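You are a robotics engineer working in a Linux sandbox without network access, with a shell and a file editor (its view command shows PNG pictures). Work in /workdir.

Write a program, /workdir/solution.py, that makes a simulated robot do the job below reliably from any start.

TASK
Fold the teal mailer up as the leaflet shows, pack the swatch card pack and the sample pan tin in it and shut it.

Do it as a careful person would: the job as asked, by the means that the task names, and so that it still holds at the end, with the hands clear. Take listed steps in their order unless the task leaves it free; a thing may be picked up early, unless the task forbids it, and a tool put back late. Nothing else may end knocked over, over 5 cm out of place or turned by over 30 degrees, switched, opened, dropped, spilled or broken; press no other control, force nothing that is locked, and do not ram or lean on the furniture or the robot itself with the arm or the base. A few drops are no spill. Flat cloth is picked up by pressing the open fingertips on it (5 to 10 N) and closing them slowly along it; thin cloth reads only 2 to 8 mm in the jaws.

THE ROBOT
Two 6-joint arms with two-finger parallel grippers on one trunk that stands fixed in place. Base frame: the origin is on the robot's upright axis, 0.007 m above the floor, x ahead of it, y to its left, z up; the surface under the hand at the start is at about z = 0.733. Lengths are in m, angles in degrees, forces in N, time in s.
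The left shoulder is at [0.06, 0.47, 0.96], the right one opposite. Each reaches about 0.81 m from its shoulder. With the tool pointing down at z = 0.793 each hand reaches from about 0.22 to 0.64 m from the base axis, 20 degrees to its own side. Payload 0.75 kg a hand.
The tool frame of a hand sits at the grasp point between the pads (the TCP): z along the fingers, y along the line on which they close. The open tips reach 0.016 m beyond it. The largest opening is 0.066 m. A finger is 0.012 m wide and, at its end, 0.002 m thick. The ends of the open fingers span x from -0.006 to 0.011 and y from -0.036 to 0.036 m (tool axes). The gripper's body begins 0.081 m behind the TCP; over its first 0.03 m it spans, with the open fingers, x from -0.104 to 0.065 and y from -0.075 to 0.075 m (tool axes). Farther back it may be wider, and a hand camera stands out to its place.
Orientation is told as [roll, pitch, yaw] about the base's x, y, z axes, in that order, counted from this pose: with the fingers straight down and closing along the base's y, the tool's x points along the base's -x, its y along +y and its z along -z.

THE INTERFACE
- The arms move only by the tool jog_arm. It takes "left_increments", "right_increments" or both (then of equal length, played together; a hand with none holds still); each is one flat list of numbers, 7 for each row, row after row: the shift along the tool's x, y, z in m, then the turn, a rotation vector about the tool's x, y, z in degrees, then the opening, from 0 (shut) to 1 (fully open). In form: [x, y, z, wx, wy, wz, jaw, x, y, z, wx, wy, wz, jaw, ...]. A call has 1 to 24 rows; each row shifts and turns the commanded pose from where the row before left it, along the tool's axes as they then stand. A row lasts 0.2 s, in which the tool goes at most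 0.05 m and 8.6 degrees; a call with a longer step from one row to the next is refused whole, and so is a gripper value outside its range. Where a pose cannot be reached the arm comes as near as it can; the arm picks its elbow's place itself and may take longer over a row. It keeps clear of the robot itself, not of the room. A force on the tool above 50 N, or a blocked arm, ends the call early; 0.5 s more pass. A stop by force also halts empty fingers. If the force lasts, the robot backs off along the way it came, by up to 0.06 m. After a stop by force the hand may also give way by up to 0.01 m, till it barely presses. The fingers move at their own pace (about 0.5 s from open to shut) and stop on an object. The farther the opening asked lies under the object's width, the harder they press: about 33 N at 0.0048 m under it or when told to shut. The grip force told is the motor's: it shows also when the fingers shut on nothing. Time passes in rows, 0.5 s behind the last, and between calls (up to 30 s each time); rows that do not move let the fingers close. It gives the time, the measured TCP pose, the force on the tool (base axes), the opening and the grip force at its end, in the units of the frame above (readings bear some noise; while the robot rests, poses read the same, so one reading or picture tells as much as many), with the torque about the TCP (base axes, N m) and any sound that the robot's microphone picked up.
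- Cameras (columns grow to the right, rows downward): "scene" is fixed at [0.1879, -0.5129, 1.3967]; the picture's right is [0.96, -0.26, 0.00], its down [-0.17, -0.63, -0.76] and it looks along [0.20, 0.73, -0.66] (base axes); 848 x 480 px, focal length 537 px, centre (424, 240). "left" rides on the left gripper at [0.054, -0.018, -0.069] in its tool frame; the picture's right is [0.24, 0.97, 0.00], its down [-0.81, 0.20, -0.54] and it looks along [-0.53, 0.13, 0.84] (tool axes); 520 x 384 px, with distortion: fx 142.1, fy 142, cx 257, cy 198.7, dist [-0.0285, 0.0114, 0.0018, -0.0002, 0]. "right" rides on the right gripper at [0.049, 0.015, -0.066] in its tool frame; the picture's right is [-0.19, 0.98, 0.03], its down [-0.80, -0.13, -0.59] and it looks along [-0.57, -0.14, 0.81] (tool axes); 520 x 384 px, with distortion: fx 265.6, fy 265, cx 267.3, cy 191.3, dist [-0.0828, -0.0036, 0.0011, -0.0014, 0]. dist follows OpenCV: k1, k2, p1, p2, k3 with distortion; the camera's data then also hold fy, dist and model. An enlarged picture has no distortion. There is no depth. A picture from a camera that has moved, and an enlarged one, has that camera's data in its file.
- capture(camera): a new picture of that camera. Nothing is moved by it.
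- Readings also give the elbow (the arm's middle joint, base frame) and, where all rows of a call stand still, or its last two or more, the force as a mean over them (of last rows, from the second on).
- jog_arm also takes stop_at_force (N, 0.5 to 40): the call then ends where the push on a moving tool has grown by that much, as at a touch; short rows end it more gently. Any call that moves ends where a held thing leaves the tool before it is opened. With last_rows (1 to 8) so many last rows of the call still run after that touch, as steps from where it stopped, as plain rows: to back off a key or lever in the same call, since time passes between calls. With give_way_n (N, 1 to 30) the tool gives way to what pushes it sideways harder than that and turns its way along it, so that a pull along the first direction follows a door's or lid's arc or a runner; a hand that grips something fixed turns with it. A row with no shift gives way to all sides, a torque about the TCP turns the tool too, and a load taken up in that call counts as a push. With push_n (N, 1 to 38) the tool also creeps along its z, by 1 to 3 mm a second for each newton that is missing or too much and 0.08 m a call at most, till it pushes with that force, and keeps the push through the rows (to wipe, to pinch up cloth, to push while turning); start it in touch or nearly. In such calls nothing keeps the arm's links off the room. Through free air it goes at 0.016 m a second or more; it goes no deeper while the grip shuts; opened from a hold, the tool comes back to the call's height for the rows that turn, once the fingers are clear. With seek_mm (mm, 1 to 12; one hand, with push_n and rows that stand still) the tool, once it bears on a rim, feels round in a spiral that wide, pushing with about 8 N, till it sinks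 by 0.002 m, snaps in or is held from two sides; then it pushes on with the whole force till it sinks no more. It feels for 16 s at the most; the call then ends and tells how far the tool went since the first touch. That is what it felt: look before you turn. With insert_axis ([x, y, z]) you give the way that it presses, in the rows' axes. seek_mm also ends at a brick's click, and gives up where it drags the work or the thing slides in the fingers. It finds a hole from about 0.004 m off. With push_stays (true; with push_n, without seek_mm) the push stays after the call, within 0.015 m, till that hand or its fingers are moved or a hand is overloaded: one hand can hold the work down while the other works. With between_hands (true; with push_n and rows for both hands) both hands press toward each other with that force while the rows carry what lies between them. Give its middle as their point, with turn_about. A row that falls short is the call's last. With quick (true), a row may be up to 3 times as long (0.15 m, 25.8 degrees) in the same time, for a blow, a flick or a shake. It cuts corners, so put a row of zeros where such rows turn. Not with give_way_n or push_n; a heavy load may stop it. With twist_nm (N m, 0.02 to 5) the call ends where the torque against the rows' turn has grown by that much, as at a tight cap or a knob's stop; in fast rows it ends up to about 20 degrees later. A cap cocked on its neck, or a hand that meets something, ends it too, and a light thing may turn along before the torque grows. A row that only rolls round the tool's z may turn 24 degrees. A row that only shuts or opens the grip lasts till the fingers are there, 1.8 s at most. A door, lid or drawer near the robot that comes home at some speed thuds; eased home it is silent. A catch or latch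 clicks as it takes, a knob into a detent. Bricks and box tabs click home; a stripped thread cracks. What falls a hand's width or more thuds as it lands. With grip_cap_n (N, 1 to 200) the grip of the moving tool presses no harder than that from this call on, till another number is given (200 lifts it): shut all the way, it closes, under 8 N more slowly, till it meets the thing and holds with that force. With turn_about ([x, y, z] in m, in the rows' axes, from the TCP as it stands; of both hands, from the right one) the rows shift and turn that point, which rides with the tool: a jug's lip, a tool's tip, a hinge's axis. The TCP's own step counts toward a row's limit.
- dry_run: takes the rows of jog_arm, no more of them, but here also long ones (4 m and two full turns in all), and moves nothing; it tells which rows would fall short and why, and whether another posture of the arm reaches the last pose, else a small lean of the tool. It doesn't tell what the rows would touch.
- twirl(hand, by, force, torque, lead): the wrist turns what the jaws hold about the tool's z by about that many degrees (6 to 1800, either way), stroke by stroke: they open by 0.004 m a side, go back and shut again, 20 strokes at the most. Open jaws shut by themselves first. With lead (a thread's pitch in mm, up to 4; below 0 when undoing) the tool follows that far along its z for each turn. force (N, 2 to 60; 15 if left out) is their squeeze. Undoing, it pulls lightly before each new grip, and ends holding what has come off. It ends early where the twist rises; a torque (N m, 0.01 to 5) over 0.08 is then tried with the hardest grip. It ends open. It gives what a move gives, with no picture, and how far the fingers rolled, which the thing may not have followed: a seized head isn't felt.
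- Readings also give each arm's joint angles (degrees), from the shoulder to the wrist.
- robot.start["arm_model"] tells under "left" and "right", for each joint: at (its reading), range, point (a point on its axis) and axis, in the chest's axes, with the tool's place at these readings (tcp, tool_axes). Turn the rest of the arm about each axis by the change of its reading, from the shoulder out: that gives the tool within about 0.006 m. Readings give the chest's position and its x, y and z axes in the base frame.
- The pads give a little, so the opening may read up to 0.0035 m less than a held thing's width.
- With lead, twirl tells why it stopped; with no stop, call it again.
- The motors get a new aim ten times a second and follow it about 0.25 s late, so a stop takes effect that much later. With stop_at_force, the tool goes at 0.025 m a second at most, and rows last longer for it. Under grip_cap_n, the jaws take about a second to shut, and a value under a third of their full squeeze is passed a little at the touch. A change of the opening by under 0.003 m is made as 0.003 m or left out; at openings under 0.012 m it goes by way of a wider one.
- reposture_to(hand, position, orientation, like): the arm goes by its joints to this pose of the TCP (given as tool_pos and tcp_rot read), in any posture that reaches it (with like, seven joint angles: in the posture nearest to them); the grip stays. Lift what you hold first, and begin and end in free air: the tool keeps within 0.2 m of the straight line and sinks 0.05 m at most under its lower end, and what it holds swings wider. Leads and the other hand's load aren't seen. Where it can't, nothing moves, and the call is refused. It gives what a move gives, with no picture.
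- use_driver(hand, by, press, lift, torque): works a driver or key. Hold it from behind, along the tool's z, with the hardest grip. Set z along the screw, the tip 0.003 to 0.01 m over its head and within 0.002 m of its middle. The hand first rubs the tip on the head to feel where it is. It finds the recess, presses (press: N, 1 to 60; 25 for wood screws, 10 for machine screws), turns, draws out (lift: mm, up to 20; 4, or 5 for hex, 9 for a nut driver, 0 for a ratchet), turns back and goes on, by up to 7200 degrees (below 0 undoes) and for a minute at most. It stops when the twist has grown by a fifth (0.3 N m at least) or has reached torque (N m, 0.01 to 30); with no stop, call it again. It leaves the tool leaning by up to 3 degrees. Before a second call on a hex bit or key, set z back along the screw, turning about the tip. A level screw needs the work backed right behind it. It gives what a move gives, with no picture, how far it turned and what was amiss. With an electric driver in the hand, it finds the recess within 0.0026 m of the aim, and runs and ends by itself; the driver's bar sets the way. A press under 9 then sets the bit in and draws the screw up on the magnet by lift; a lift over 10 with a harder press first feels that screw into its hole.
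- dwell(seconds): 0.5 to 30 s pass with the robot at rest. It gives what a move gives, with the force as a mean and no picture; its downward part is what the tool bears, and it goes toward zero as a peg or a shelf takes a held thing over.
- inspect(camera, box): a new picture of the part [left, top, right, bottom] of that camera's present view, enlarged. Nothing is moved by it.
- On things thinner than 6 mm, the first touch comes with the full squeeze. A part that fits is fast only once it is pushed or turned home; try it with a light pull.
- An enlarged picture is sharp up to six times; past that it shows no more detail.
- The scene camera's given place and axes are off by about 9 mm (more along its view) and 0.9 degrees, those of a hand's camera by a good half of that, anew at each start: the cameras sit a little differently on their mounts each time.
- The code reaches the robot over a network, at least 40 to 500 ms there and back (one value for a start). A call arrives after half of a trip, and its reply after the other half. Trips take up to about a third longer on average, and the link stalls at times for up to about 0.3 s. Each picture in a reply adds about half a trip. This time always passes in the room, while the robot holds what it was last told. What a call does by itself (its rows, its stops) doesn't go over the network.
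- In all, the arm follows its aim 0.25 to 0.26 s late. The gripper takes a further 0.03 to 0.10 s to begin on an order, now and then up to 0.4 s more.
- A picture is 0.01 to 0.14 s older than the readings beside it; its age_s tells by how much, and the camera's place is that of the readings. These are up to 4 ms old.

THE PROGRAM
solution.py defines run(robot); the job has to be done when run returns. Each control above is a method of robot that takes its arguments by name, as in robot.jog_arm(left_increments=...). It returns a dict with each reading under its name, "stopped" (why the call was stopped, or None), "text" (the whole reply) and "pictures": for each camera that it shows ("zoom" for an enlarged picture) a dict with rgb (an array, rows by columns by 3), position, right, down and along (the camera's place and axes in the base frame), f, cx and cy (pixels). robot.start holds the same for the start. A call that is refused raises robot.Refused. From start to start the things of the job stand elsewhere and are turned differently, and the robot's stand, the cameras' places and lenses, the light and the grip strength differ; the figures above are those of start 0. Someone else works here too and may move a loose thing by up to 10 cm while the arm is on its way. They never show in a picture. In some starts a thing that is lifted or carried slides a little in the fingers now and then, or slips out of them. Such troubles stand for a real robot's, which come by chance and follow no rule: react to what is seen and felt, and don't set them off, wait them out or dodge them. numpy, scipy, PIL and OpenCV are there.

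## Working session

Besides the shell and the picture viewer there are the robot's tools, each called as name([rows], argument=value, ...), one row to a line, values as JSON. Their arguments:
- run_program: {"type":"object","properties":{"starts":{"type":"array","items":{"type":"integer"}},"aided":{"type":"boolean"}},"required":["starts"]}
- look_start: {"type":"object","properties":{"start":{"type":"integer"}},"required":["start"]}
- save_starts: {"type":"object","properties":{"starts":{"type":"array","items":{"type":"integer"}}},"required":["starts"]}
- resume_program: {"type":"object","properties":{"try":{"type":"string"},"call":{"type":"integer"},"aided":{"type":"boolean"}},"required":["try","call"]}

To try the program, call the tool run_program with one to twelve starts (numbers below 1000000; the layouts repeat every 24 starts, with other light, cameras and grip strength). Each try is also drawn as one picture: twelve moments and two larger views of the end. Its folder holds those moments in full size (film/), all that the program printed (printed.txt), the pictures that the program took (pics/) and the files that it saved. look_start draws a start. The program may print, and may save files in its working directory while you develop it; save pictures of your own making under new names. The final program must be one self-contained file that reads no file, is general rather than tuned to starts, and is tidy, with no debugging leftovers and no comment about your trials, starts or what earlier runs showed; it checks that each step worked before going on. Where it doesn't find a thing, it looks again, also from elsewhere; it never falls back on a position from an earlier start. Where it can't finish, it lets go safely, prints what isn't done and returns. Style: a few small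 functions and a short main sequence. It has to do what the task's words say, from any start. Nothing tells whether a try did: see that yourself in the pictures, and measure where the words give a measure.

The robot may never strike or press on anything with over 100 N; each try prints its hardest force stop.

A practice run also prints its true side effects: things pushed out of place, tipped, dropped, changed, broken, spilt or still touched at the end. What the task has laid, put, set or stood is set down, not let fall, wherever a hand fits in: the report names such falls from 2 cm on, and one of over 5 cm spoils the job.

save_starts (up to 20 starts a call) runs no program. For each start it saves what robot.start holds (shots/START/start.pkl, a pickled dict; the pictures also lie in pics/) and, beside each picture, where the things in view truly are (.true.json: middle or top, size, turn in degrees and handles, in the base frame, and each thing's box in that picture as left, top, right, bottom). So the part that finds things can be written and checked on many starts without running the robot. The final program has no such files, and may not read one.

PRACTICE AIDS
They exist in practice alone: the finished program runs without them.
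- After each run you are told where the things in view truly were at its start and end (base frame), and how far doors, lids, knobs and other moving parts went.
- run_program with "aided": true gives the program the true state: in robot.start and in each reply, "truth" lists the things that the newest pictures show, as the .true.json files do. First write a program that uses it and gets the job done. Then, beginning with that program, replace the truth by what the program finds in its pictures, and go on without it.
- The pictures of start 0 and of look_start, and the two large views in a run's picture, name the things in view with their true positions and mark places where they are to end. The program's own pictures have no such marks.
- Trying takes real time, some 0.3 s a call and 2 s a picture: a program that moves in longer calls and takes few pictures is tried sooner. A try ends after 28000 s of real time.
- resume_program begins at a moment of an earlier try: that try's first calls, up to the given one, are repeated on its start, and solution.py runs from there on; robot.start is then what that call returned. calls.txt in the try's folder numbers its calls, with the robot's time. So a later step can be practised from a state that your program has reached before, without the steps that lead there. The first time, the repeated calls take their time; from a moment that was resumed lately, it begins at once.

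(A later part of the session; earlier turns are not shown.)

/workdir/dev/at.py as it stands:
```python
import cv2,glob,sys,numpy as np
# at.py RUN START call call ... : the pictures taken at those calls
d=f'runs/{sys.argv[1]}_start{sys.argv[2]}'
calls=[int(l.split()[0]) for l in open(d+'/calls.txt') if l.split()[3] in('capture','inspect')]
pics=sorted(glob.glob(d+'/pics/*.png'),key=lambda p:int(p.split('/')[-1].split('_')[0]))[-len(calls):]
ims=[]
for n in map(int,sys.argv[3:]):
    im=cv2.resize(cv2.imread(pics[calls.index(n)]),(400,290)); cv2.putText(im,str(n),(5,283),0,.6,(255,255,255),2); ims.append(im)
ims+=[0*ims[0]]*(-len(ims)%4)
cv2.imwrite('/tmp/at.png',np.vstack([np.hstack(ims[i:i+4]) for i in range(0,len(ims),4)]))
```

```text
truly, at the start (base frame, m): teal mailer middle [0.313, 0.028, 0.74], turned -107.0 degrees; swatch card pack middle [0.209, -0.367, 0.747], turned 87.0 degrees; teal mailer inside top [0.317, 0.027, 0.742], turned -107.0 degrees; sample pan tin middle [0.442, 0.247, 0.749], turned -177.0 degrees; teal mailer right back ear middle [0.359, -0.093, 0.74], turned to 0.0 degrees (shut 90.0, open 0.0); teal mailer right wall top middle [0.271, -0.111, 0.74], turned to -0.0 degrees (shut 90.0, open 0.0); teal mailer right outer wall middle [0.28, -0.08, 0.74], turned to -0.0 degrees (shut 90.0, open 0.0); teal mailer right inner wall middle [0.262, -0.141, 0.74], turned to -0.0 degrees (shut 90.0, open 0.0); teal mailer right lid wing middle [0.439, -0.107, 0.74], turned to 0.0 degrees (shut 90.0, open 0.0); teal mailer back wall middle [0.39, 0.005, 0.74], turned to -0.0 degrees (shut 90.0, open 0.0); teal mailer right front ear middle [0.208, -0.047, 0.74], turned to -0.0 degrees (shut 90.0, open 0.0); teal mailer lid middle [0.466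, -0.018, 0.74], turned to -0.0 degrees (shut 90.0, open 0.0); teal mailer front wall middle [0.236, 0.051, 0.74], turned to 0.0 degrees (shut 90.0, open 0.0); teal mailer left front ear middle [0.267, 0.149, 0.74], turned to -0.0 degrees (shut 90.0, open 0.0); teal mailer left outer wall middle [0.345, 0.136, 0.74], turned to -0.0 degrees (shut 90.0, open 0.0); teal mailer tuck flap middle [0.538, -0.039, 0.74], turned to -0.0 degrees (shut 90.0, open 0.0)
truly, at the end (base frame, m): teal mailer middle [0.379, 0.007, 0.74], turned -87.0 degrees; swatch card pack middle [0.381, 0.039, 0.75], turned -178.0 degrees; teal mailer inside top [0.383, 0.007, 0.742], turned -87.0 degrees; sample pan tin middle [0.389, -0.026, 0.752], turned 3.0 degrees; teal mailer left wall top middle [0.375, 0.087, 0.798], turned to 93.9 degrees (shut 90.0, open 0.0); teal mailer left outer wall middle [0.374, 0.09, 0.77], turned to 89.5 degrees (shut 90.0, open 0.0); teal mailer right wall top middle [0.383, -0.073, 0.798], turned to 93.7 degrees (shut 90.0, open 0.0); teal mailer left inner wall middle [0.375, 0.083, 0.77], turned to 85.4 degrees (shut 90.0, open 0.0); teal mailer right outer wall middle [0.384, -0.077, 0.77], turned to 89.5 degrees (shut 90.0, open 0.0); teal mailer right inner wall middle [0.383, -0.07, 0.77], turned to 85.6 degrees (shut 90.0, open 0.0); teal mailer right lid wing middle [0.384, -0.065, 0.775], turned to 89.6 degrees (shut 90.0, open 0.0)
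truly, parts that move: teal mailer right back ear turns from 90 (shut) to 0 (open) degrees: 0 at the start, -22.3 to 146 on the way, 89.4 at the end; teal mailer right wall top turns from 90 (shut) to 0 (open) degrees: -0 at the start, -0 to 97.3 on the way, 93.7 at the end; teal mailer right outer wall turns from 90 (shut) to 0 (open) degrees: -0 at the start, -0.1 to 90.5 on the way, 89.5 at the end; teal mailer right inner wall turns from 90 (shut) to 0 (open) degrees: -0 at the start, -0 to 110.3 on the way, 85.6 at the end; teal mailer right lid wing turns from 90 (shut) to 0 (open) degrees: 0 at the start, 0 to 150 on the way, 89.6 at the end; teal mailer back wall turns from 90 (shut) to 0 (open) degrees: -0 at the start, -0.1 to 91.3 on the way, 91.1 at the end; teal mailer right front ear turns from 90 (shut) to 0 (open) degrees: -0 at the start, -22.7 to 146.5 on the way, 89.4 at the end; teal mailer lid turns from 90 (shut) to 0 (open) degrees: -0 at the start, -3.8 to 91.5 on the way, 91.5 at the end

start 122407: the program ran to its end; ended at 2579 s after 791 calls; force stops 0; side effects: none; picture: runs/113_start122407/film.png
truly, at the start (base frame, m): teal mailer middle [0.362, 0.011, 0.744], turned -96.0 degrees; swatch card pack middle [0.258, -0.29, 0.751], turned 25.0 degrees; teal mailer inside top [0.366, 0.011, 0.746], turned -96.0 degrees; sample pan tin middle [0.347, 0.31, 0.752], turned -67.0 degrees; teal mailer right outer wall middle [0.35, -0.101, 0.744], turned to -0.0 degrees (shut 90.0, open 0.0); teal mailer right wall top middle [0.346, -0.133, 0.744], turned to -0.0 degrees (shut 90.0, open 0.0); teal mailer right front ear middle [0.272, -0.082, 0.744], turned to -0.0 degrees (shut 90.0, open 0.0); teal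 mailer right inner wall middle [0.343, -0.164, 0.744], turned to -0.0 degrees (shut 90.0, open 0.0); teal mailer right back ear middle [0.43, -0.099, 0.744], turned to 0.0 degrees (shut 90.0, open 0.0); teal mailer left front ear middle [0.294, 0.121, 0.744], turned to -0.0 degrees (shut 90.0, open 0.0); teal mailer left outer wall middle [0.374, 0.123, 0.744], turned to -0.0 degrees (shut 90.0, open 0.0); teal mailer left wall top middle [0.378, 0.155, 0.744], turned to -0.0 degrees (shut 90.0, open 0.0); teal mailer front wall middle [0.282, 0.02, 0.744], turned to 0.0 degrees (shut 90.0, open 0.0); teal mailer left inner wall middle [0.381, 0.187, 0.744], turned to -0.0 degrees (shut 90.0, open 0.0); teal mailer back wall middle [0.442, 0.003, 0.744], turned to -0.0 degrees (shut 90.0, open 0.0); teal mailer left back ear middle [0.452, 0.105, 0.744], turned to 0.0 degrees (shut 90.0, open 0.0)
truly, at the end (base frame, m): teal mailer middle [0.373, -0.003, 0.744], turned -88.0 degrees; swatch card pack middle [0.376, 0.029, 0.754], turned 179.0 degrees; teal mailer inside top [0.377, -0.003, 0.746], turned -88.0 degrees; sample pan tin middle [0.383, -0.036, 0.755], turned -178.0 degrees; teal mailer left wall top middle [0.37, 0.077, 0.802], turned to 91.8 degrees (shut 90.0, open 0.0); teal mailer right wall top middle [0.375, -0.083, 0.802], turned to 93.0 degrees (shut 90.0, open 0.0); teal mailer right front ear middle [0.346, -0.084, 0.772], turned to 89.4 degrees (shut 90.0, open 0.0); teal mailer left outer wall middle [0.37, 0.08, 0.773], turned to 89.5 degrees (shut 90.0, open 0.0); teal mailer right outer wall middle [0.375, -0.087, 0.773], turned to 89.5 degrees (shut 90.0, open 0.0); teal mailer left inner wall middle [0.37, 0.073, 0.774], turned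 to 87.5 degrees (shut 90.0, open 0.0); teal mailer left lid wing middle [0.371, 0.069, 0.779], turned to 89.1 degrees (shut 90.0, open 0.0); teal mailer right inner wall middle [0.375, -0.079, 0.774], turned to 86.3 degrees (shut 90.0, open 0.0); teal mailer right lid wing middle [0.376, -0.075, 0.779], turned to 89.1 degrees (shut 90.0, open 0.0)
truly, parts that move: teal mailer right outer wall turns from 90 (shut) to 0 (open) degrees: -0 at the start, -0.9 to 90.5 on the way, 89.5 at the end; teal mailer right wall top turns from 90 (shut) to 0 (open) degrees: -0 at the start, -0.3 to 93.3 on the way, 93 at the end; teal mailer right front ear turns from 90 (shut) to 0 (open) degrees: -0 at the start, -20.6 to 152.7 on the way, 89.4 at the end; teal mailer right inner wall turns from 90 (shut) to 0 (open) degrees: -0 at the start, -0 to 110.4 on the way, 86.3 at the end; teal mailer right back ear turns from 90 (shut) to 0 (open) degrees: 0 at the start, -19.8 to 143.9 on the way, 89.4 at the end; teal mailer left front ear turns from 90 (shut) to 0 (open) degrees: -0 at the start, -19.9 to 147.3 on the way, 89.4 at the end; teal mailer left outer wall turns from 90 (shut) to 0 (open) degrees: -0 at the start, -0 to 90.5 on the way, 89.5 at the end; teal mailer left wall top turns from 90 (shut) to 0 (open) degrees: -0 at the start, -0 to 98.2 on the way, 91.8 at the end

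start 123000: the program ran to its end; ended at 2573 s after 798 calls; force stops 0; side effects: none; picture: runs/113_start123000/film.png
truly, at the start (base frame, m): teal mailer middle [0.358, 0.144, 0.734], turned -172.0 degrees; swatch card pack middle [0.449, -0.189, 0.741], turned 79.0 degrees; teal mailer inside top [0.359, 0.14, 0.736], turned -172.0 degrees; sample pan tin middle [0.442, 0.357, 0.742], turned 47.0 degrees; teal mailer front wall middle [0.348, 0.223, 0.734], turned to 0.0 degrees (shut 90.0, open 0.0); teal mailer left front ear middle [0.449, 0.236, 0.734], turned to -0.0 degrees (shut 90.0, open 0.0); teal mailer right front ear middle [0.246, 0.208, 0.734], turned to -0.0 degrees (shut 90.0, open 0.0); teal mailer lid middle [0.38, -0.015, 0.734], turned to -0.0 degrees (shut 90.0, open 0.0); teal mailer tuck flap middle [0.39, -0.089, 0.734], turned to -0.0 degrees (shut 90.0, open 0.0); teal mailer right lid wing middle [0.287, -0.027, 0.734], turned to 0.0 degrees (shut 90.0, open 0.0); teal mailer back wall middle [0.369, 0.064, 0.734], turned to -0.0 degrees (shut 90.0, open 0.0); teal mailer left lid wing middle [0.472, -0.002, 0.734], turned to 0.0 degrees (shut 90.0, open 0.0); teal mailer right back ear middle [0.267, 0.052, 0.734], turned to 0.0 degrees (shut 90.0, open 0.0); teal mailer left outer wall middle [0.47, 0.159, 0.734], turned to -0.0 degrees (shut 90.0, open 0.0); teal mailer right outer wall middle [0.247, 0.129, 0.734], turned to -0.0 degrees (shut 90.0, open 0.0); teal mailer left wall top middle [0.502, 0.163, 0.734], turned to -0.0 degrees (shut 90.0, open 0.0)
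truly, at the end (base frame, m): teal mailer middle [0.38, 0.012, 0.734], turned -85.0 degrees; swatch card pack middle [0.381, 0.042, 0.744], turned 5.0 degrees; teal mailer inside top [0.384, 0.012, 0.736], turned -85.0 degrees; sample pan tin middle [0.395, -0.029, 0.745], turned -174.0 degrees; teal mailer left wall top middle [0.374, 0.092, 0.792], turned to 92.0 degrees (shut 90.0, open 0.0); teal mailer left outer wall middle [0.373, 0.095, 0.763], turned to 89.5 degrees (shut 90.0, open 0.0); teal mailer left inner wall middle [0.374, 0.088, 0.764], turned to 87.3 degrees (shut 90.0, open 0.0); teal mailer left lid wing middle [0.375, 0.084, 0.769], turned to 89.5 degrees (shut 90.0, open 0.0); teal mailer right wall top middle [0.387, -0.068, 0.792], turned to 90.7 degrees (shut 90.0, open 0.0); teal mailer right front ear middle [0.358, -0.07, 0.762], turned to 89.4 degrees (shut 90.0, open 0.0); teal mailer right outer wall middle [0.387, -0.071, 0.763], turned to 89.5 degrees (shut 90.0, open 0.0); teal mailer right inner wall middle [0.387, -0.064, 0.764], turned to 88.6 degrees (shut 90.0, open 0.0); teal mailer right lid wing middle [0.387, -0.06, 0.769], turned to 89.3 degrees (shut 90.0, open 0.0)
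truly, parts that move: teal mailer front wall turns from 90 (shut) to 0 (open) degrees: 0 at the start, -0.1 to 142.3 on the way, 89.4 at the end; teal mailer left front ear turns from 90 (shut) to 0 (open) degrees: -0 at the start, -17.3 to 147.8 on the way, 89.4 at the end; teal mailer right front ear turns from 90 (shut) to 0 (open) degrees: -0 at the start, -16.9 to 147 on the way, 89.4 at the end; teal mailer lid turns from 90 (shut) to 0 (open) degrees: -0 at the start, -3.1 to 91.5 on the way, 91.5 at the end; teal mailer tuck flap turns from 90 (shut) to 0 (open) degrees: -0 at the start, -0 to 111.4 on the way, 88 at the end; teal mailer right lid wing turns from 90 (shut) to 0 (open) degrees: 0 at the start, 0 to 149.7 on the way, 89.3 at the end; teal mailer back wall turns from 90 (shut) to 0 (open) degrees: -0 at the start, -0.1 to 91.3 on the way, 91.1 at the end; teal mailer left lid wing turns from 90 (shut) to 0 (open) degrees: 0 at the start, 0 to 149.7 on the way, 89.5 at the end

start 123603: the program ran to its end; ended at 2290 s after 755 calls; force stops 0; side effects: none; picture: runs/113_start123603/film.png
truly, at the start (base frame, m): teal mailer middle [0.466, -0.159, 0.736], turned -10.0 degrees; swatch card pack middle [0.287, -0.469, 0.744], turned -18.0 degrees; teal mailer inside top [0.467, -0.155, 0.738], turned -10.0 degrees; sample pan tin middle [0.455, 0.205, 0.743], turned -174.0 degrees; teal mailer left front ear middle [0.351, -0.219, 0.736], turned to -0.0 degrees (shut 90.0, open 0.0); teal mailer left lid wing middle [0.402, 0.014, 0.736], turned to 0.0 degrees (shut 90.0, open 0.0); teal mailer left back ear middle [0.379, -0.064, 0.736], turned to 0.0 degrees (shut 90.0, open 0.0); teal mailer front wall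 middle [0.452, -0.238, 0.736], turned to 0.0 degrees (shut 90.0, open 0.0); teal mailer left outer wall middle [0.355, -0.14, 0.736], turned to -0.0 degrees (shut 90.0, open 0.0); teal mailer left wall top middle [0.323, -0.134, 0.736], turned to -0.0 degrees (shut 90.0, open 0.0); teal mailer left inner wall middle [0.292, -0.129, 0.736], turned to -0.0 degrees (shut 90.0, open 0.0); teal mailer lid middle [0.494, -0.002, 0.736], turned to -0.0 degrees (shut 90.0, open 0.0); teal mailer tuck flap middle [0.507, 0.072, 0.736], turned to -0.0 degrees (shut 90.0, open 0.0); teal mailer back wall middle [0.48, -0.08, 0.736], turned to -0.0 degrees (shut 90.0, open 0.0); teal mailer right front ear middle [0.553, -0.255, 0.736], turned to -0.0 degrees (shut 90.0, open 0.0); teal mailer right outer wall middle [0.577, -0.179, 0.736], turned to -0.0 degrees (shut 90.0, open 0.0)
truly, at the end (base frame, m): teal mailer middle [0.388, 0.006, 0.736], turned -87.0 degrees; teal mailer inside top [0.392, 0.007, 0.738], turned -87.0 degrees; sample pan tin middle [0.395, -0.027, 0.746], turned -178.0 degrees; teal mailer left wall top middle [0.384, 0.086, 0.794], turned to 91.1 degrees (shut 90.0, open 0.0); teal mailer left outer wall middle [0.384, 0.09, 0.766], turned to 89.5 degrees (shut 90.0, open 0.0); teal mailer right wall top middle [0.393, -0.074, 0.794], turned to 90.6 degrees (shut 90.0, open 0.0); teal mailer left inner wall middle [0.384, 0.083, 0.766], turned to 88.2 degrees (shut 90.0, open 0.0); teal mailer right front ear middle [0.363, -0.075, 0.764], turned to 89.4 degrees (shut 90.0, open 0.0); teal mailer right outer wall middle [0.393, -0.077, 0.766], turned to 89.5 degrees (shut 90.0, open 0.0); teal mailer right inner wall middle [0.392, -0.07, 0.766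], turned to 88.7 degrees (shut 90.0, open 0.0); teal mailer right lid wing middle [0.393, -0.066, 0.771], turned to 89.6 degrees (shut 90.0, open 0.0)
truly, parts that move: teal mailer left front ear turns from 90 (shut) to 0 (open) degrees: -0 at the start, -17.8 to 148.5 on the way, 89.4 at the end; teal mailer left lid wing turns from 90 (shut) to 0 (open) degrees: 0 at the start, 0 to 149.7 on the way, 89.5 at the end; teal mailer left back ear turns from 90 (shut) to 0 (open) degrees: 0 at the start, -16.5 to 137.7 on the way, 89.4 at the end; teal mailer front wall turns from 90 (shut) to 0 (open) degrees: 0 at the start, 0 to 142.6 on the way, 89.3 at the end; teal mailer left outer wall turns from 90 (shut) to 0 (open) degrees: -0 at the start, -0 to 90.5 on the way, 89.5 at the end; teal mailer left wall top turns from 90 (shut) to 0 (open) degrees: -0 at the start, -0.2 to 98.5 on the way, 91.1 at the end; teal mailer left inner wall turns from 90 (shut) to 0 (open) degrees: -0 at the start, -0.3 to 110.3 on the way, 88.2 at the end; teal mailer lid turns from 90 (shut) to 0 (open) degrees: -0 at the start, -2.2 to 91.5 on the way, 91.5 at the end

start 124210: the program ran to its end; ended at 2304 s after 745 calls; force stops 0; side effects: none; picture: runs/113_start124210/film.png
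truly, at the start (base frame, m): teal mailer middle [0.31, -0.201, 0.735], turned -111.0 degrees; swatch card pack middle [0.302, -0.486, 0.742], turned -29.0 degrees; teal mailer inside top [0.314, -0.202, 0.736], turned -111.0 degrees; sample pan tin middle [0.345, 0.137, 0.743], turned 31.0 degrees; teal mailer left front ear middle [0.272, -0.077, 0.735], turned to -0.0 degrees (shut 90.0, open 0.0); teal mailer left inner wall middle [0.373, -0.036, 0.735], turned to -0.0 degrees (shut 90.0, open 0.0); teal mailer left wall top middle [0.361, -0.065, 0.735], turned to -0.0 degrees (shut 90.0, open 0.0); teal mailer left outer wall middle [0.35, -0.096, 0.735], turned to -0.0 degrees (shut 90.0, open 0.0); teal mailer front wall middle [0.235, -0.173, 0.735], turned to 0.0 degrees (shut 90.0, open 0.0); teal mailer left back ear middle [0.42, -0.133, 0.735], turned to 0.0 degrees (shut 90.0, open 0.0); teal mailer right back ear middle [0.348, -0.325, 0.735], turned to 0.0 degrees (shut 90.0, open 0.0); teal mailer right lid wing middle [0.427, -0.344, 0.735], turned to 0.0 degrees (shut 90.0, open 0.0); teal mailer right inner wall middle [0.248, -0.366, 0.735], turned to -0.0 degrees (shut 90.0, open 0.0); teal mailer right wall top middle [0.259, -0.336, 0.735], turned to -0.0 degrees (shut 90.0, open 0.0); teal mailer right outer wall middle [0.271, -0.306, 0.735], turned to -0.0 degrees (shut 90.0, open 0.0); teal mailer back wall middle [0.386, -0.229, 0.735], turned to -0.0 degrees (shut 90.0, open 0.0)
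truly, at the end (base frame, m): teal mailer middle [0.376, -0.008, 0.735], turned -87.0 degrees; sample pan tin middle [0.385, -0.035, 0.746], turned -177.0 degrees; teal mailer right wall top middle [0.381, -0.088, 0.793], turned to 90.7 degrees (shut 90.0, open 0.0); teal mailer left wall top middle [0.372, 0.072, 0.793], turned to 93.9 degrees (shut 90.0, open 0.0); teal mailer right front ear middle [0.351, -0.089, 0.763], turned to 89.4 degrees (shut 90.0, open 0.0); teal mailer right outer wall middle [0.381, -0.091, 0.764], turned to 89.5 degrees (shut 90.0, open 0.0); teal mailer right inner wall middle [0.381, -0.084, 0.765], turned to 88.6 degrees (shut 90.0, open 0.0); teal mailer right lid wing middle [0.381, -0.08, 0.77], turned to 88.9 degrees (shut 90.0, open 0.0); teal mailer left outer wall middle [0.372, 0.076, 0.764], turned to 89.5 degrees (shut 90.0, open 0.0); teal mailer left inner wall middle [0.372, 0.069, 0.764], turned to 85.4 degrees (shut 90.0, open 0.0); mailer leaflet middle [0.669, -0.282, 0.866], turned -97.0 degrees
truly, parts that move: teal mailer left front ear turns from 90 (shut) to 0 (open) degrees: -0 at the start, -21.4 to 147.6 on the way, 89.4 at the end; teal mailer left inner wall turns from 90 (shut) to 0 (open) degrees: -0 at the start, -0.1 to 109.4 on the way, 85.4 at the end; teal mailer left wall top turns from 90 (shut) to 0 (open) degrees: -0 at the start, -0.2 to 99.2 on the way, 93.9 at the end; teal mailer left outer wall turns from 90 (shut) to 0 (open) degrees: -0 at the start, -0 to 90.5 on the way, 89.5 at the end; teal mailer front wall turns from 90 (shut) to 0 (open) degrees: 0 at the start, 0 to 144.5 on the way, 89.3 at the end; teal mailer left back ear turns from 90 (shut) to 0 (open) degrees: 0 at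 the start, -20.3 to 137.6 on the way, 89.4 at the end; teal mailer right back ear turns from 90 (shut) to 0 (open) degrees: 0 at the start, -22 to 144.8 on the way, 89.4 at the end; teal mailer right lid wing turns from 90 (shut) to 0 (open) degrees: 0 at the start, 0 to 149.6 on the way, 88.9 at the end

start 124813: the program ran to its end; ended at 2442 s after 863 calls; force stops 0; side effects: none; picture: runs/113_start124813/film.png
truly, at the start (base frame, m): teal mailer middle [0.416, -0.055, 0.75], turned 125.0 degrees; swatch card pack middle [0.423, -0.324, 0.758], turned 131.0 degrees; teal mailer inside top [0.413, -0.057, 0.752], turned 125.0 degrees; sample pan tin middle [0.407, 0.246, 0.758], turned 146.0 degrees; teal mailer left back ear middle [0.411, -0.184, 0.75], turned to 0.0 degrees (shut 90.0, open 0.0); teal mailer left inner wall middle [0.518, -0.199, 0.75], turned to -0.0 degrees (shut 90.0, open 0.0); teal mailer left lid wing middle [0.339, -0.223, 0.75], turned to 0.0 degrees (shut 90.0, open 0.0); teal mailer left wall top middle [0.5, -0.173, 0.75], turned to -0.0 degrees (shut 90.0, open 0.0); teal mailer right inner wall middle [0.314, 0.089, 0.75], turned to -0.0 degrees (shut 90.0, open 0.0); teal mailer right wall top middle [0.332, 0.063, 0.75], turned to -0.0 degrees (shut 90.0, open 0.0); teal mailer left outer wall middle [0.481, -0.147, 0.75], turned to -0.0 degrees (shut 90.0, open 0.0); teal mailer right outer wall middle [0.351, 0.037, 0.75], turned to -0.0 degrees (shut 90.0, open 0.0); teal mailer right front ear middle [0.422, 0.074, 0.75], turned to -0.0 degrees (shut 90.0, open 0.0); teal mailer right back ear middle [0.292, -0.017, 0.75], turned to 0.0 degrees (shut 90.0, open 0.0); teal mailer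 back wall middle [0.35, -0.101, 0.75], turned to -0.0 degrees (shut 90.0, open 0.0); teal mailer lid middle [0.286, -0.147, 0.75], turned to -0.0 degrees (shut 90.0, open 0.0)
truly, at the end (base frame, m): teal mailer middle [0.383, -0.01, 0.75], turned -88.0 degrees; swatch card pack middle [0.387, 0.021, 0.761], turned 2.0 degrees; teal mailer inside top [0.387, -0.01, 0.752], turned -88.0 degrees; sample pan tin middle [0.388, -0.045, 0.761], turned 2.0 degrees; teal mailer right wall top middle [0.387, -0.09, 0.808], turned to 90.9 degrees (shut 90.0, open 0.0); teal mailer right outer wall middle [0.387, -0.094, 0.78], turned to 89.5 degrees (shut 90.0, open 0.0); teal mailer left wall top middle [0.38, 0.07, 0.808], turned to 89.9 degrees (shut 90.0, open 0.0); teal mailer right inner wall middle [0.387, -0.086, 0.78], turned to 88.4 degrees (shut 90.0, open 0.0); teal mailer right lid wing middle [0.388, -0.082, 0.785], turned to 89.6 degrees (shut 90.0, open 0.0); teal mailer left outer wall middle [0.38, 0.073, 0.78], turned to 89.5 degrees (shut 90.0, open 0.0); teal mailer left inner wall middle [0.38, 0.066, 0.78], turned to 89.4 degrees (shut 90.0, open 0.0); teal mailer lid middle [0.384, -0.01, 0.806], turned to 91.5 degrees (shut 90.0, open 0.0)
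truly, parts that move: teal mailer left back ear turns from 90 (shut) to 0 (open) degrees: 0 at the start, -21.8 to 136.1 on the way, 89.4 at the end; teal mailer left inner wall turns from 90 (shut) to 0 (open) degrees: -0 at the start, -0.1 to 108.9 on the way, 89.4 at the end; teal mailer left lid wing turns from 90 (shut) to 0 (open) degrees: 0 at the start, 0 to 152.4 on the way, 91.1 at the end; teal mailer left wall top turns from 90 (shut) to 0 (open) degrees: -0 at the start, -0.1 to 98.1 on the way, 89.9 at the end; teal mailer right inner wall turns from 90 (shut) to 0 (open) degrees: -0 at the start, -0 to 108.9 on the way, 88.4 at the end; teal mailer right wall top turns from 90 (shut) to 0 (open) degrees: -0 at the start, -0 to 91.7 on the way, 90.9 at the end; teal mailer left outer wall turns from 90 (shut) to 0 (open) degrees: -0 at the start, -0 to 90.5 on the way, 89.5 at the end; teal mailer right outer wall turns from 90 (shut) to 0 (open) degrees: -0 at the start, -1.2 to 90.9 on the way, 89.5 at the end

start 125417: the program ran to its end; ended at 2410 s after 795 calls; force stops 0; side effects: none; picture: runs/113_start125417/film.png
truly, at the start (base frame, m): teal mailer middle [0.454, -0.091, 0.738], turned -4.0 degrees; swatch card pack middle [0.304, -0.348, 0.745], turned 139.0 degrees; teal mailer inside top [0.454, -0.087, 0.74], turned -4.0 degrees; sample pan tin middle [0.338, 0.183, 0.745], turned -141.0 degrees; teal mailer left lid wing middle [0.372, 0.075, 0.738], turned to 0.0 degrees (shut 90.0, open 0.0); teal mailer left back ear middle [0.357, -0.005, 0.738], turned to 0.0 degrees (shut 90.0, open 0.0); teal mailer lid middle [0.465, 0.068, 0.738], turned to -0.0 degrees (shut 90.0, open 0.0); teal mailer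 tuck flap middle [0.47, 0.143, 0.738], turned to -0.0 degrees (shut 90.0, open 0.0); teal mailer back wall middle [0.459, -0.01, 0.738], turned to -0.0 degrees (shut 90.0, open 0.0); teal mailer front wall middle [0.448, -0.171, 0.738], turned to 0.0 degrees (shut 90.0, open 0.0); teal mailer left outer wall middle [0.341, -0.083, 0.738], turned to -0.0 degrees (shut 90.0, open 0.0); teal mailer left wall top middle [0.309, -0.08, 0.738], turned to -0.0 degrees (shut 90.0, open 0.0); teal mailer left front ear middle [0.346, -0.162, 0.738], turned to -0.0 degrees (shut 90.0, open 0.0); teal mailer left inner wall middle [0.278, -0.078, 0.738], turned to -0.0 degrees (shut 90.0, open 0.0); teal mailer right front ear middle [0.55, -0.177, 0.738], turned to -0.0 degrees (shut 90.0, open 0.0); teal mailer right lid wing middle [0.558, 0.062, 0.738], turned to 0.0 degrees (shut 90.0, open 0.0)
truly, at the end (base frame, m): teal mailer middle [0.382, -0.001, 0.738], turned -87.0 degrees; swatch card pack middle [0.385, 0.031, 0.748], turned 3.0 degrees; teal mailer inside top [0.386, -0.001, 0.74], turned -87.0 degrees; sample pan tin middle [0.385, -0.034, 0.748], turned 3.0 degrees; teal mailer left wall top middle [0.378, 0.079, 0.796], turned to 93.9 degrees (shut 90.0, open 0.0); teal mailer right wall top middle [0.386, -0.081, 0.796], turned to 91.0 degrees (shut 90.0, open 0.0); teal mailer left outer wall middle [0.377, 0.082, 0.767], turned to 89.5 degrees (shut 90.0, open 0.0); teal mailer left inner wall middle [0.378, 0.075, 0.768], turned to 85.4 degrees (shut 90.0, open 0.0); teal mailer right outer wall middle [0.386, -0.084, 0.767], turned to 89.5 degrees (shut 90.0, open 0.0); teal mailer right inner wall middle [0.386, -0.077, 0.768], turned to 88.3 degrees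 (shut 90.0, open 0.0); teal mailer right lid wing middle [0.387, -0.073, 0.773], turned to 89.0 degrees (shut 90.0, open 0.0)
truly, parts that move: teal mailer left lid wing turns from 90 (shut) to 0 (open) degrees: 0 at the start, 0 to 149.8 on the way, 89.5 at the end; teal mailer left back ear turns from 90 (shut) to 0 (open) degrees: 0 at the start, -18.8 to 138.7 on the way, 89.4 at the end; teal mailer lid turns from 90 (shut) to 0 (open) degrees: -0 at the start, -3.1 to 91.5 on the way, 91.5 at the end; teal mailer tuck flap turns from 90 (shut) to 0 (open) degrees: -0 at the start, -0 to 112.8 on the way, 88 at the end; teal mailer back wall turns from 90 (shut) to 0 (open) degrees: -0 at the start, -0.3 to 91.3 on the way, 91.1 at the end; teal mailer front wall turns from 90 (shut) to 0 (open) degrees: 0 at the start, 0 to 144 on the way, 89.4 at the end; teal mailer left outer wall turns from 90 (shut) to 0 (open) degrees: -0 at the start, -0 to 90.5 on the way, 89.5 at the end; teal mailer left wall top turns from 90 (shut) to 0 (open) degrees: -0 at the start, -0.3 to 98.7 on the way, 93.9 at the end

start 126006: the program ran to its end; ended at 2490 s after 778 calls; force stops 0; side effects: none; picture: runs/113_start126006/film.png
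truly, at the start (base frame, m): teal mailer middle [0.421, 0.002, 0.74], turned -146.0 degrees; swatch card pack middle [0.386, -0.286, 0.747], turned 35.0 degrees; teal mailer inside top [0.423, -0.001, 0.742], turned -146.0 degrees; sample pan tin middle [0.584, 0.253, 0.748], turned 148.0 degrees; teal mailer right back ear middle [0.379, -0.121, 0.74], turned to 0.0 degrees (shut 90.0, open 0.0); teal mailer right wall top middle [0.3, -0.078, 0.74], turned to -0.0 degrees (shut 90.0, open 0.0); teal mailer right inner wall middle [0.274, -0.096, 0.74], turned to -0.0 degrees (shut 90.0, open 0.0); teal mailer right outer wall middle [0.327, -0.06, 0.74], turned to -0.0 degrees (shut 90.0, open 0.0); teal mailer front wall middle [0.376, 0.069, 0.74], turned to 0.0 degrees (shut 90.0, open 0.0); teal mailer right lid wing middle [0.432, -0.183, 0.74], turned to 0.0 degrees (shut 90.0, open 0.0); teal mailer right front ear middle [0.292, 0.011, 0.74], turned to -0.0 degrees (shut 90.0, open 0.0); teal mailer left front ear middle [0.462, 0.125, 0.74], turned to -0.0 degrees (shut 90.0, open 0.0); teal mailer back wall middle [0.466, -0.065, 0.74], turned to -0.0 degrees (shut 90.0, open 0.0); teal mailer lid middle [0.509, -0.131, 0.74], turned to -0.0 degrees (shut 90.0, open 0.0); teal mailer left outer wall middle [0.514, 0.065, 0.74], turned to -0.0 degrees (shut 90.0, open 0.0); teal mailer left wall top middle [0.541, 0.082, 0.74], turned to -0.0 degrees (shut 90.0, open 0.0)
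truly, at the end (base frame, m): teal mailer middle [0.378, -0.014, 0.74], turned -88.0 degrees; swatch card pack middle [0.386, 0.021, 0.75], turned -180.0 degrees; teal mailer inside top [0.382, -0.014, 0.742], turned -88.0 degrees; sample pan tin middle [0.386, -0.05, 0.751], turned -179.0 degrees; teal mailer right wall top middle [0.381, -0.095, 0.799], turned to 89.6 degrees (shut 90.0, open 0.0); teal mailer right outer wall middle [0.381, -0.098, 0.77], turned to 89.5 degrees (shut 90.0, open 0.0); teal mailer right inner wall middle [0.381, -0.091, 0.77], turned to 89.7 degrees (shut 90.0, open 0.0); teal mailer right lid wing middle [0.382, -0.087, 0.775], turned to 89.3 degrees (shut 90.0, open 0.0); teal mailer left wall top middle [0.376, 0.066, 0.798], turned to 94.0 degrees (shut 90.0, open 0.0); teal mailer left outer wall middle [0.376, 0.069, 0.77], turned to 89.5 degrees (shut 90.0, open 0.0); teal mailer left inner wall middle [0.376, 0.062, 0.77], turned to 85.3 degrees (shut 90.0, open 0.0); teal mailer left lid wing middle [0.377, 0.058, 0.775], turned to 90.0 degrees (shut 90.0, open 0.0); teal mailer lid middle [0.379, -0.014, 0.796], turned to 91.5 degrees (shut 90.0, open 0.0)
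truly, parts that move: teal mailer right back ear turns from 90 (shut) to 0 (open) degrees: 0 at the start, -17.8 to 144 on the way, 89.4 at the end; teal mailer right wall top turns from 90 (shut) to 0 (open) degrees: -0 at the start, -0 to 89.8 on the way, 89.6 at the end; teal mailer right inner wall turns from 90 (shut) to 0 (open) degrees: -0 at the start, -0 to 109.2 on the way, 89.7 at the end; teal mailer right outer wall turns from 90 (shut) to 0 (open) degrees: -0 at the start, -0.2 to 90.9 on the way, 89.5 at the end; teal mailer front wall turns from 90 (shut) to 0 (open) degrees: 0 at the start, 0 to 143.2 on the way, 89.3 at the end; teal mailer right lid wing turns from 90 (shut) to 0 (open) degrees: 0 at the start, 0 to 150.3 on the way, 89.3 at the end; teal mailer right front ear turns from 90 (shut) to 0 (open) degrees: -0 at the start, -19.2 to 146.9 on the way, 89.4 at the end; teal mailer left front ear turns from 90 (shut) to 0 (open) degrees: -0 at the start, -18.2 to 147.7 on the way, 89.4 at the end

start 126623: the program ran to its end; ended at 2345 s after 715 calls; force stops 0; side effects: none; picture: runs/113_start126623/film.png
truly, at the start (base frame, m): teal mailer middle [0.37, 0.098, 0.749], turned -97.0 degrees; swatch card pack middle [0.332, -0.267, 0.756], turned 110.0 degrees; teal mailer inside top [0.374, 0.097, 0.751], turned -97.0 degrees; sample pan tin middle [0.589, 0.262, 0.758], turned -125.0 degrees; teal mailer right inner wall middle [0.349, -0.077, 0.749], turned to -0.0 degrees (shut 90.0, open 0.0); teal mailer right wall top middle [0.353, -0.046, 0.749], turned to -0.0 degrees (shut 90.0, open 0.0); teal mailer right outer wall middle [0.357, -0.014, 0.749], turned to -0.0 degrees (shut 90.0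, open 0.0); teal mailer right front ear middle [0.279, 0.006, 0.749], turned to -0.0 degrees (shut 90.0, open 0.0); teal mailer right back ear middle [0.436, -0.013, 0.749], turned to 0.0 degrees (shut 90.0, open 0.0); teal mailer right lid wing middle [0.518, -0.013, 0.749], turned to 0.0 degrees (shut 90.0, open 0.0); teal mailer front wall middle [0.29, 0.107, 0.749], turned to -0.0 degrees (shut 90.0, open 0.0); teal mailer back wall middle [0.45, 0.088, 0.749], turned to -0.0 degrees (shut 90.0, open 0.0); teal mailer left wall top middle [0.387, 0.242, 0.749], turned to -0.0 degrees (shut 90.0, open 0.0); teal mailer left front ear middle [0.303, 0.209, 0.749], turned to -0.0 degrees (shut 90.0, open 0.0); teal mailer left outer wall middle [0.383, 0.21, 0.749], turned to -0.0 degrees (shut 90.0, open 0.0); teal mailer left inner wall middle [0.391, 0.273, 0.749], turned to -0.0 degrees (shut 90.0, open 0.0)
truly, at the end (base frame, m): teal mailer middle [0.377, 0.015, 0.749], turned -85.0 degrees; teal mailer inside top [0.381, 0.015, 0.751], turned -85.0 degrees; teal mailer left wall top middle [0.37, 0.095, 0.808], turned to 90.3 degrees (shut 90.0, open 0.0); teal mailer left outer wall middle [0.369, 0.098, 0.779], turned to 89.5 degrees (shut 90.0, open 0.0); teal mailer left inner wall middle [0.37, 0.091, 0.779], turned to 89.0 degrees (shut 90.0, open 0.0); teal mailer left lid wing middle [0.372, 0.087, 0.784], turned to 88.9 degrees (shut 90.0, open 0.0); teal mailer right wall top middle [0.384, -0.065, 0.807], turned to 93.7 degrees (shut 90.0, open 0.0); teal mailer right front ear middle [0.355, -0.068, 0.777], turned to 89.4 degrees (shut 90.0, open 0.0); teal mailer right outer wall middle [0.385, -0.068, 0.779], turned to 89.5 degrees (shut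 90.0, open 0.0); teal mailer right inner wall middle [0.384, -0.061, 0.779], turned to 85.5 degrees (shut 90.0, open 0.0); teal mailer right lid wing middle [0.385, -0.057, 0.784], turned to 88.9 degrees (shut 90.0, open 0.0); teal mailer lid middle [0.377, 0.015, 0.805], turned to 91.5 degrees (shut 90.0, open 0.0)
truly, parts that move: teal mailer right inner wall turns from 90 (shut) to 0 (open) degrees: -0 at the start, -0 to 111 on the way, 85.5 at the end; teal mailer right wall top turns from 90 (shut) to 0 (open) degrees: -0 at the start, -0 to 94 on the way, 93.7 at the end; teal mailer right outer wall turns from 90 (shut) to 0 (open) degrees: -0 at the start, -0.1 to 90.4 on the way, 89.5 at the end; teal mailer right front ear turns from 90 (shut) to 0 (open) degrees: -0 at the start, -13.6 to 148.6 on the way, 89.4 at the end; teal mailer right back ear turns from 90 (shut) to 0 (open) degrees: 0 at the start, -16.3 to 147.6 on the way, 89.5 at the end; teal mailer right lid wing turns from 90 (shut) to 0 (open) degrees: 0 at the start, 0 to 145.4 on the way, 88.9 at the end; teal mailer front wall turns from 90 (shut) to 0 (open) degrees: -0 at the start, -0 to 141.4 on the way, 89.3 at the end; teal mailer back wall turns from 90 (shut) to 0 (open) degrees: -0 at the start, -0.4 to 91.3 on the way, 91.1 at the end
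```

```bash
cd /workdir; grep -n "inspect" runs/113_start121219/calls.txt | tail -26 | cut -d: -f2 | awk '{printf "%s@%d ",$1,$2}'; echo; python dev/at.py 113 121219 $(grep "inspect" runs/113_start121219/calls.txt | tail -24 | head -16 | awk '{print $1}'); cat src/h_lid.py
```

```text
385@1124 395@1162 418@1251 463@1374 472@1416 479@1444 491@1472 512@1556 552@1671 560@1709 580@1761 615@1842 653@1931 668@1966 683@2030 693@2093 700@2113 710@2138 724@2205 732@2227 740@2252 762@2364 769@2397 786@2486 791@2505 808@2594 
# ---------------------------------------------------------------- the lid

AJAR = 52  # the lid's angle at which the wings are in, and the tuck flap can still swing over the front wall
TUCKED = 111, 116, 122  # the flap's angles to try for that: the less it is bent, the more spring it keeps to hold the lid shut


def behind_wing(lid, wing, gap, out=38):
    poses = panel_poses({"back": 89, "lid": lid, ("wing", 1): wing})
    return tip(carry(poses["wing", 1], [72 + out, 162, -gap]), lean(74, np.interp(wing, [0, 40], [9, -15]), 6))


def fold_wing(job, s, angle=153):
    """Sweeps a wing of the upright lid forward with a fingertip, in an arc made wider for the lid's give."""
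    lid, now = job.angles["lid"], job.angles["wing", s]
    job.travel(s, behind_wing(lid, now, 18, 75), 0)
    job.settle(s, behind_wing(lid, now, 18))
    job.go(s, [pose(-np.interp(turn, [now, now + 15, 125], [0, 14, 0]) * cos(now) * Y) @ behind_wing(lid, turn, 2)
               for turn in sweep(now, angle)], step=8)
    job.wait(25)
    job.go(s, [behind_wing(lid, turn, 2) for turn in sweep(angle, 60)] + [behind_wing(lid, 60, 50)], step=8)
    job.look(s, {("wing", s): 89}, {("wing", s): 25})
    return job.angles["wing", s] > 72


def fold_tuck(job, angle=112):
    """Pinches the tuck flap from its side and bends it forward."""
    def grip(turn, down=0):
        poses = panel_poses({**job.angles, "tuck": turn})
        return pose(-down * Z) @ poses["tuck"] @ tip([42, 240, CARD / 2], tool([-cos(22), -sin(22), 0], -Z))

    now = job.angles["tuck"]
    job.travel(1, grip(now) @ pose(-55 * Z), 30)
    job.settle(1, grip(now))
    job.grip(1, 0)
    job.go(1, [grip(turn, 5) for turn in sweep(now, angle)], step=5, turn=3)
    job.wait(15)
    job.go(1, [grip(turn, 2) for turn in sweep(angle, 0.56 * angle)], step=5, turn=3)
    job.grip(1, 24)
    job.go(1, grip(0.56 * angle) @ pose(-60 * Z))
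    job.look(1, {"lid": 3, "tuck": 0.56 * angle})
    return job.angles["tuck"] > 50


def straddle(lid, tuck, out=35, gap=0):
    """(pose, jaw) with one fingertip on the lid and one on the tuck flap, out mm from the crease between them."""
    poses = panel_poses({"back": 89.5, "lid": lid, "tuck": tuck})
    front, rear = carry(poses["tuck"], [-25, 209.3 + out, -gap]), carry(poses["lid"], [-25, 209.3 - out, -gap])
    R = rot(max(lid + tuck / 2 - 90, -5) * X) @ lean(np.interp(lid, [0, 50], [36, 20]), 0, 90)
    return tip(front, R, norm(front - rear) / 2), norm(front - rear)


def dip_tuck(job, s, angle):
    """Squeezes the tuck flap to an angle and lowers it. Raises it again unless it has gone in behind the front wall."""
    job.follow(s, [straddle(AJAR, tuck) for tuck in sweep(75, angle)], step=2)
    job.follow(s, [straddle(lid, angle) for lid in sweep(AJAR, 73)], step=2)
    if (job.hand(s) - straddle(73, angle)[0])[2, 3] < 12:
        return True
    job.follow(s, [straddle(AJAR, angle), straddle(AJAR, 75)], step=3)
    return False


def tuck_in(job, s):
    """Puts the tuck flap in behind the front wall, while the other hand backs the mailer."""
    if job.angles["lid"] > 68:
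        return True
    behind = tip([50, 57, 50], lean(30, 26, 145))
    job.travel(-s, pose([90, 10, 20]) @ behind, 0)
    job.settle(-s, pose(10 * Y) @ behind)
    job.go(-s, behind, step=2)
    if not any(dip_tuck(job, s, angle) for angle in TUCKED):
        raise Trouble("the tuck flap didn't go in behind the front wall")
    job.follow(s, [straddle(75, tuck, 33) for tuck in sweep(100, 30)], step=3)
    job.go(-s, [pose(10 * Y) @ behind, pose([90, 10, 20]) @ behind])
    job.angles.update(lid=75, tuck=90)
    return True


def press_lid(job, s):
    """Presses the lid down and holds it till its crease has taken a set."""
    job.follow(s, [straddle(lid, 0, 33, -4) for lid in sweep(75, 93)], step=3)
    job.angles.update(lid=91, tuck=88)
    job.wait(30)
    return True
```

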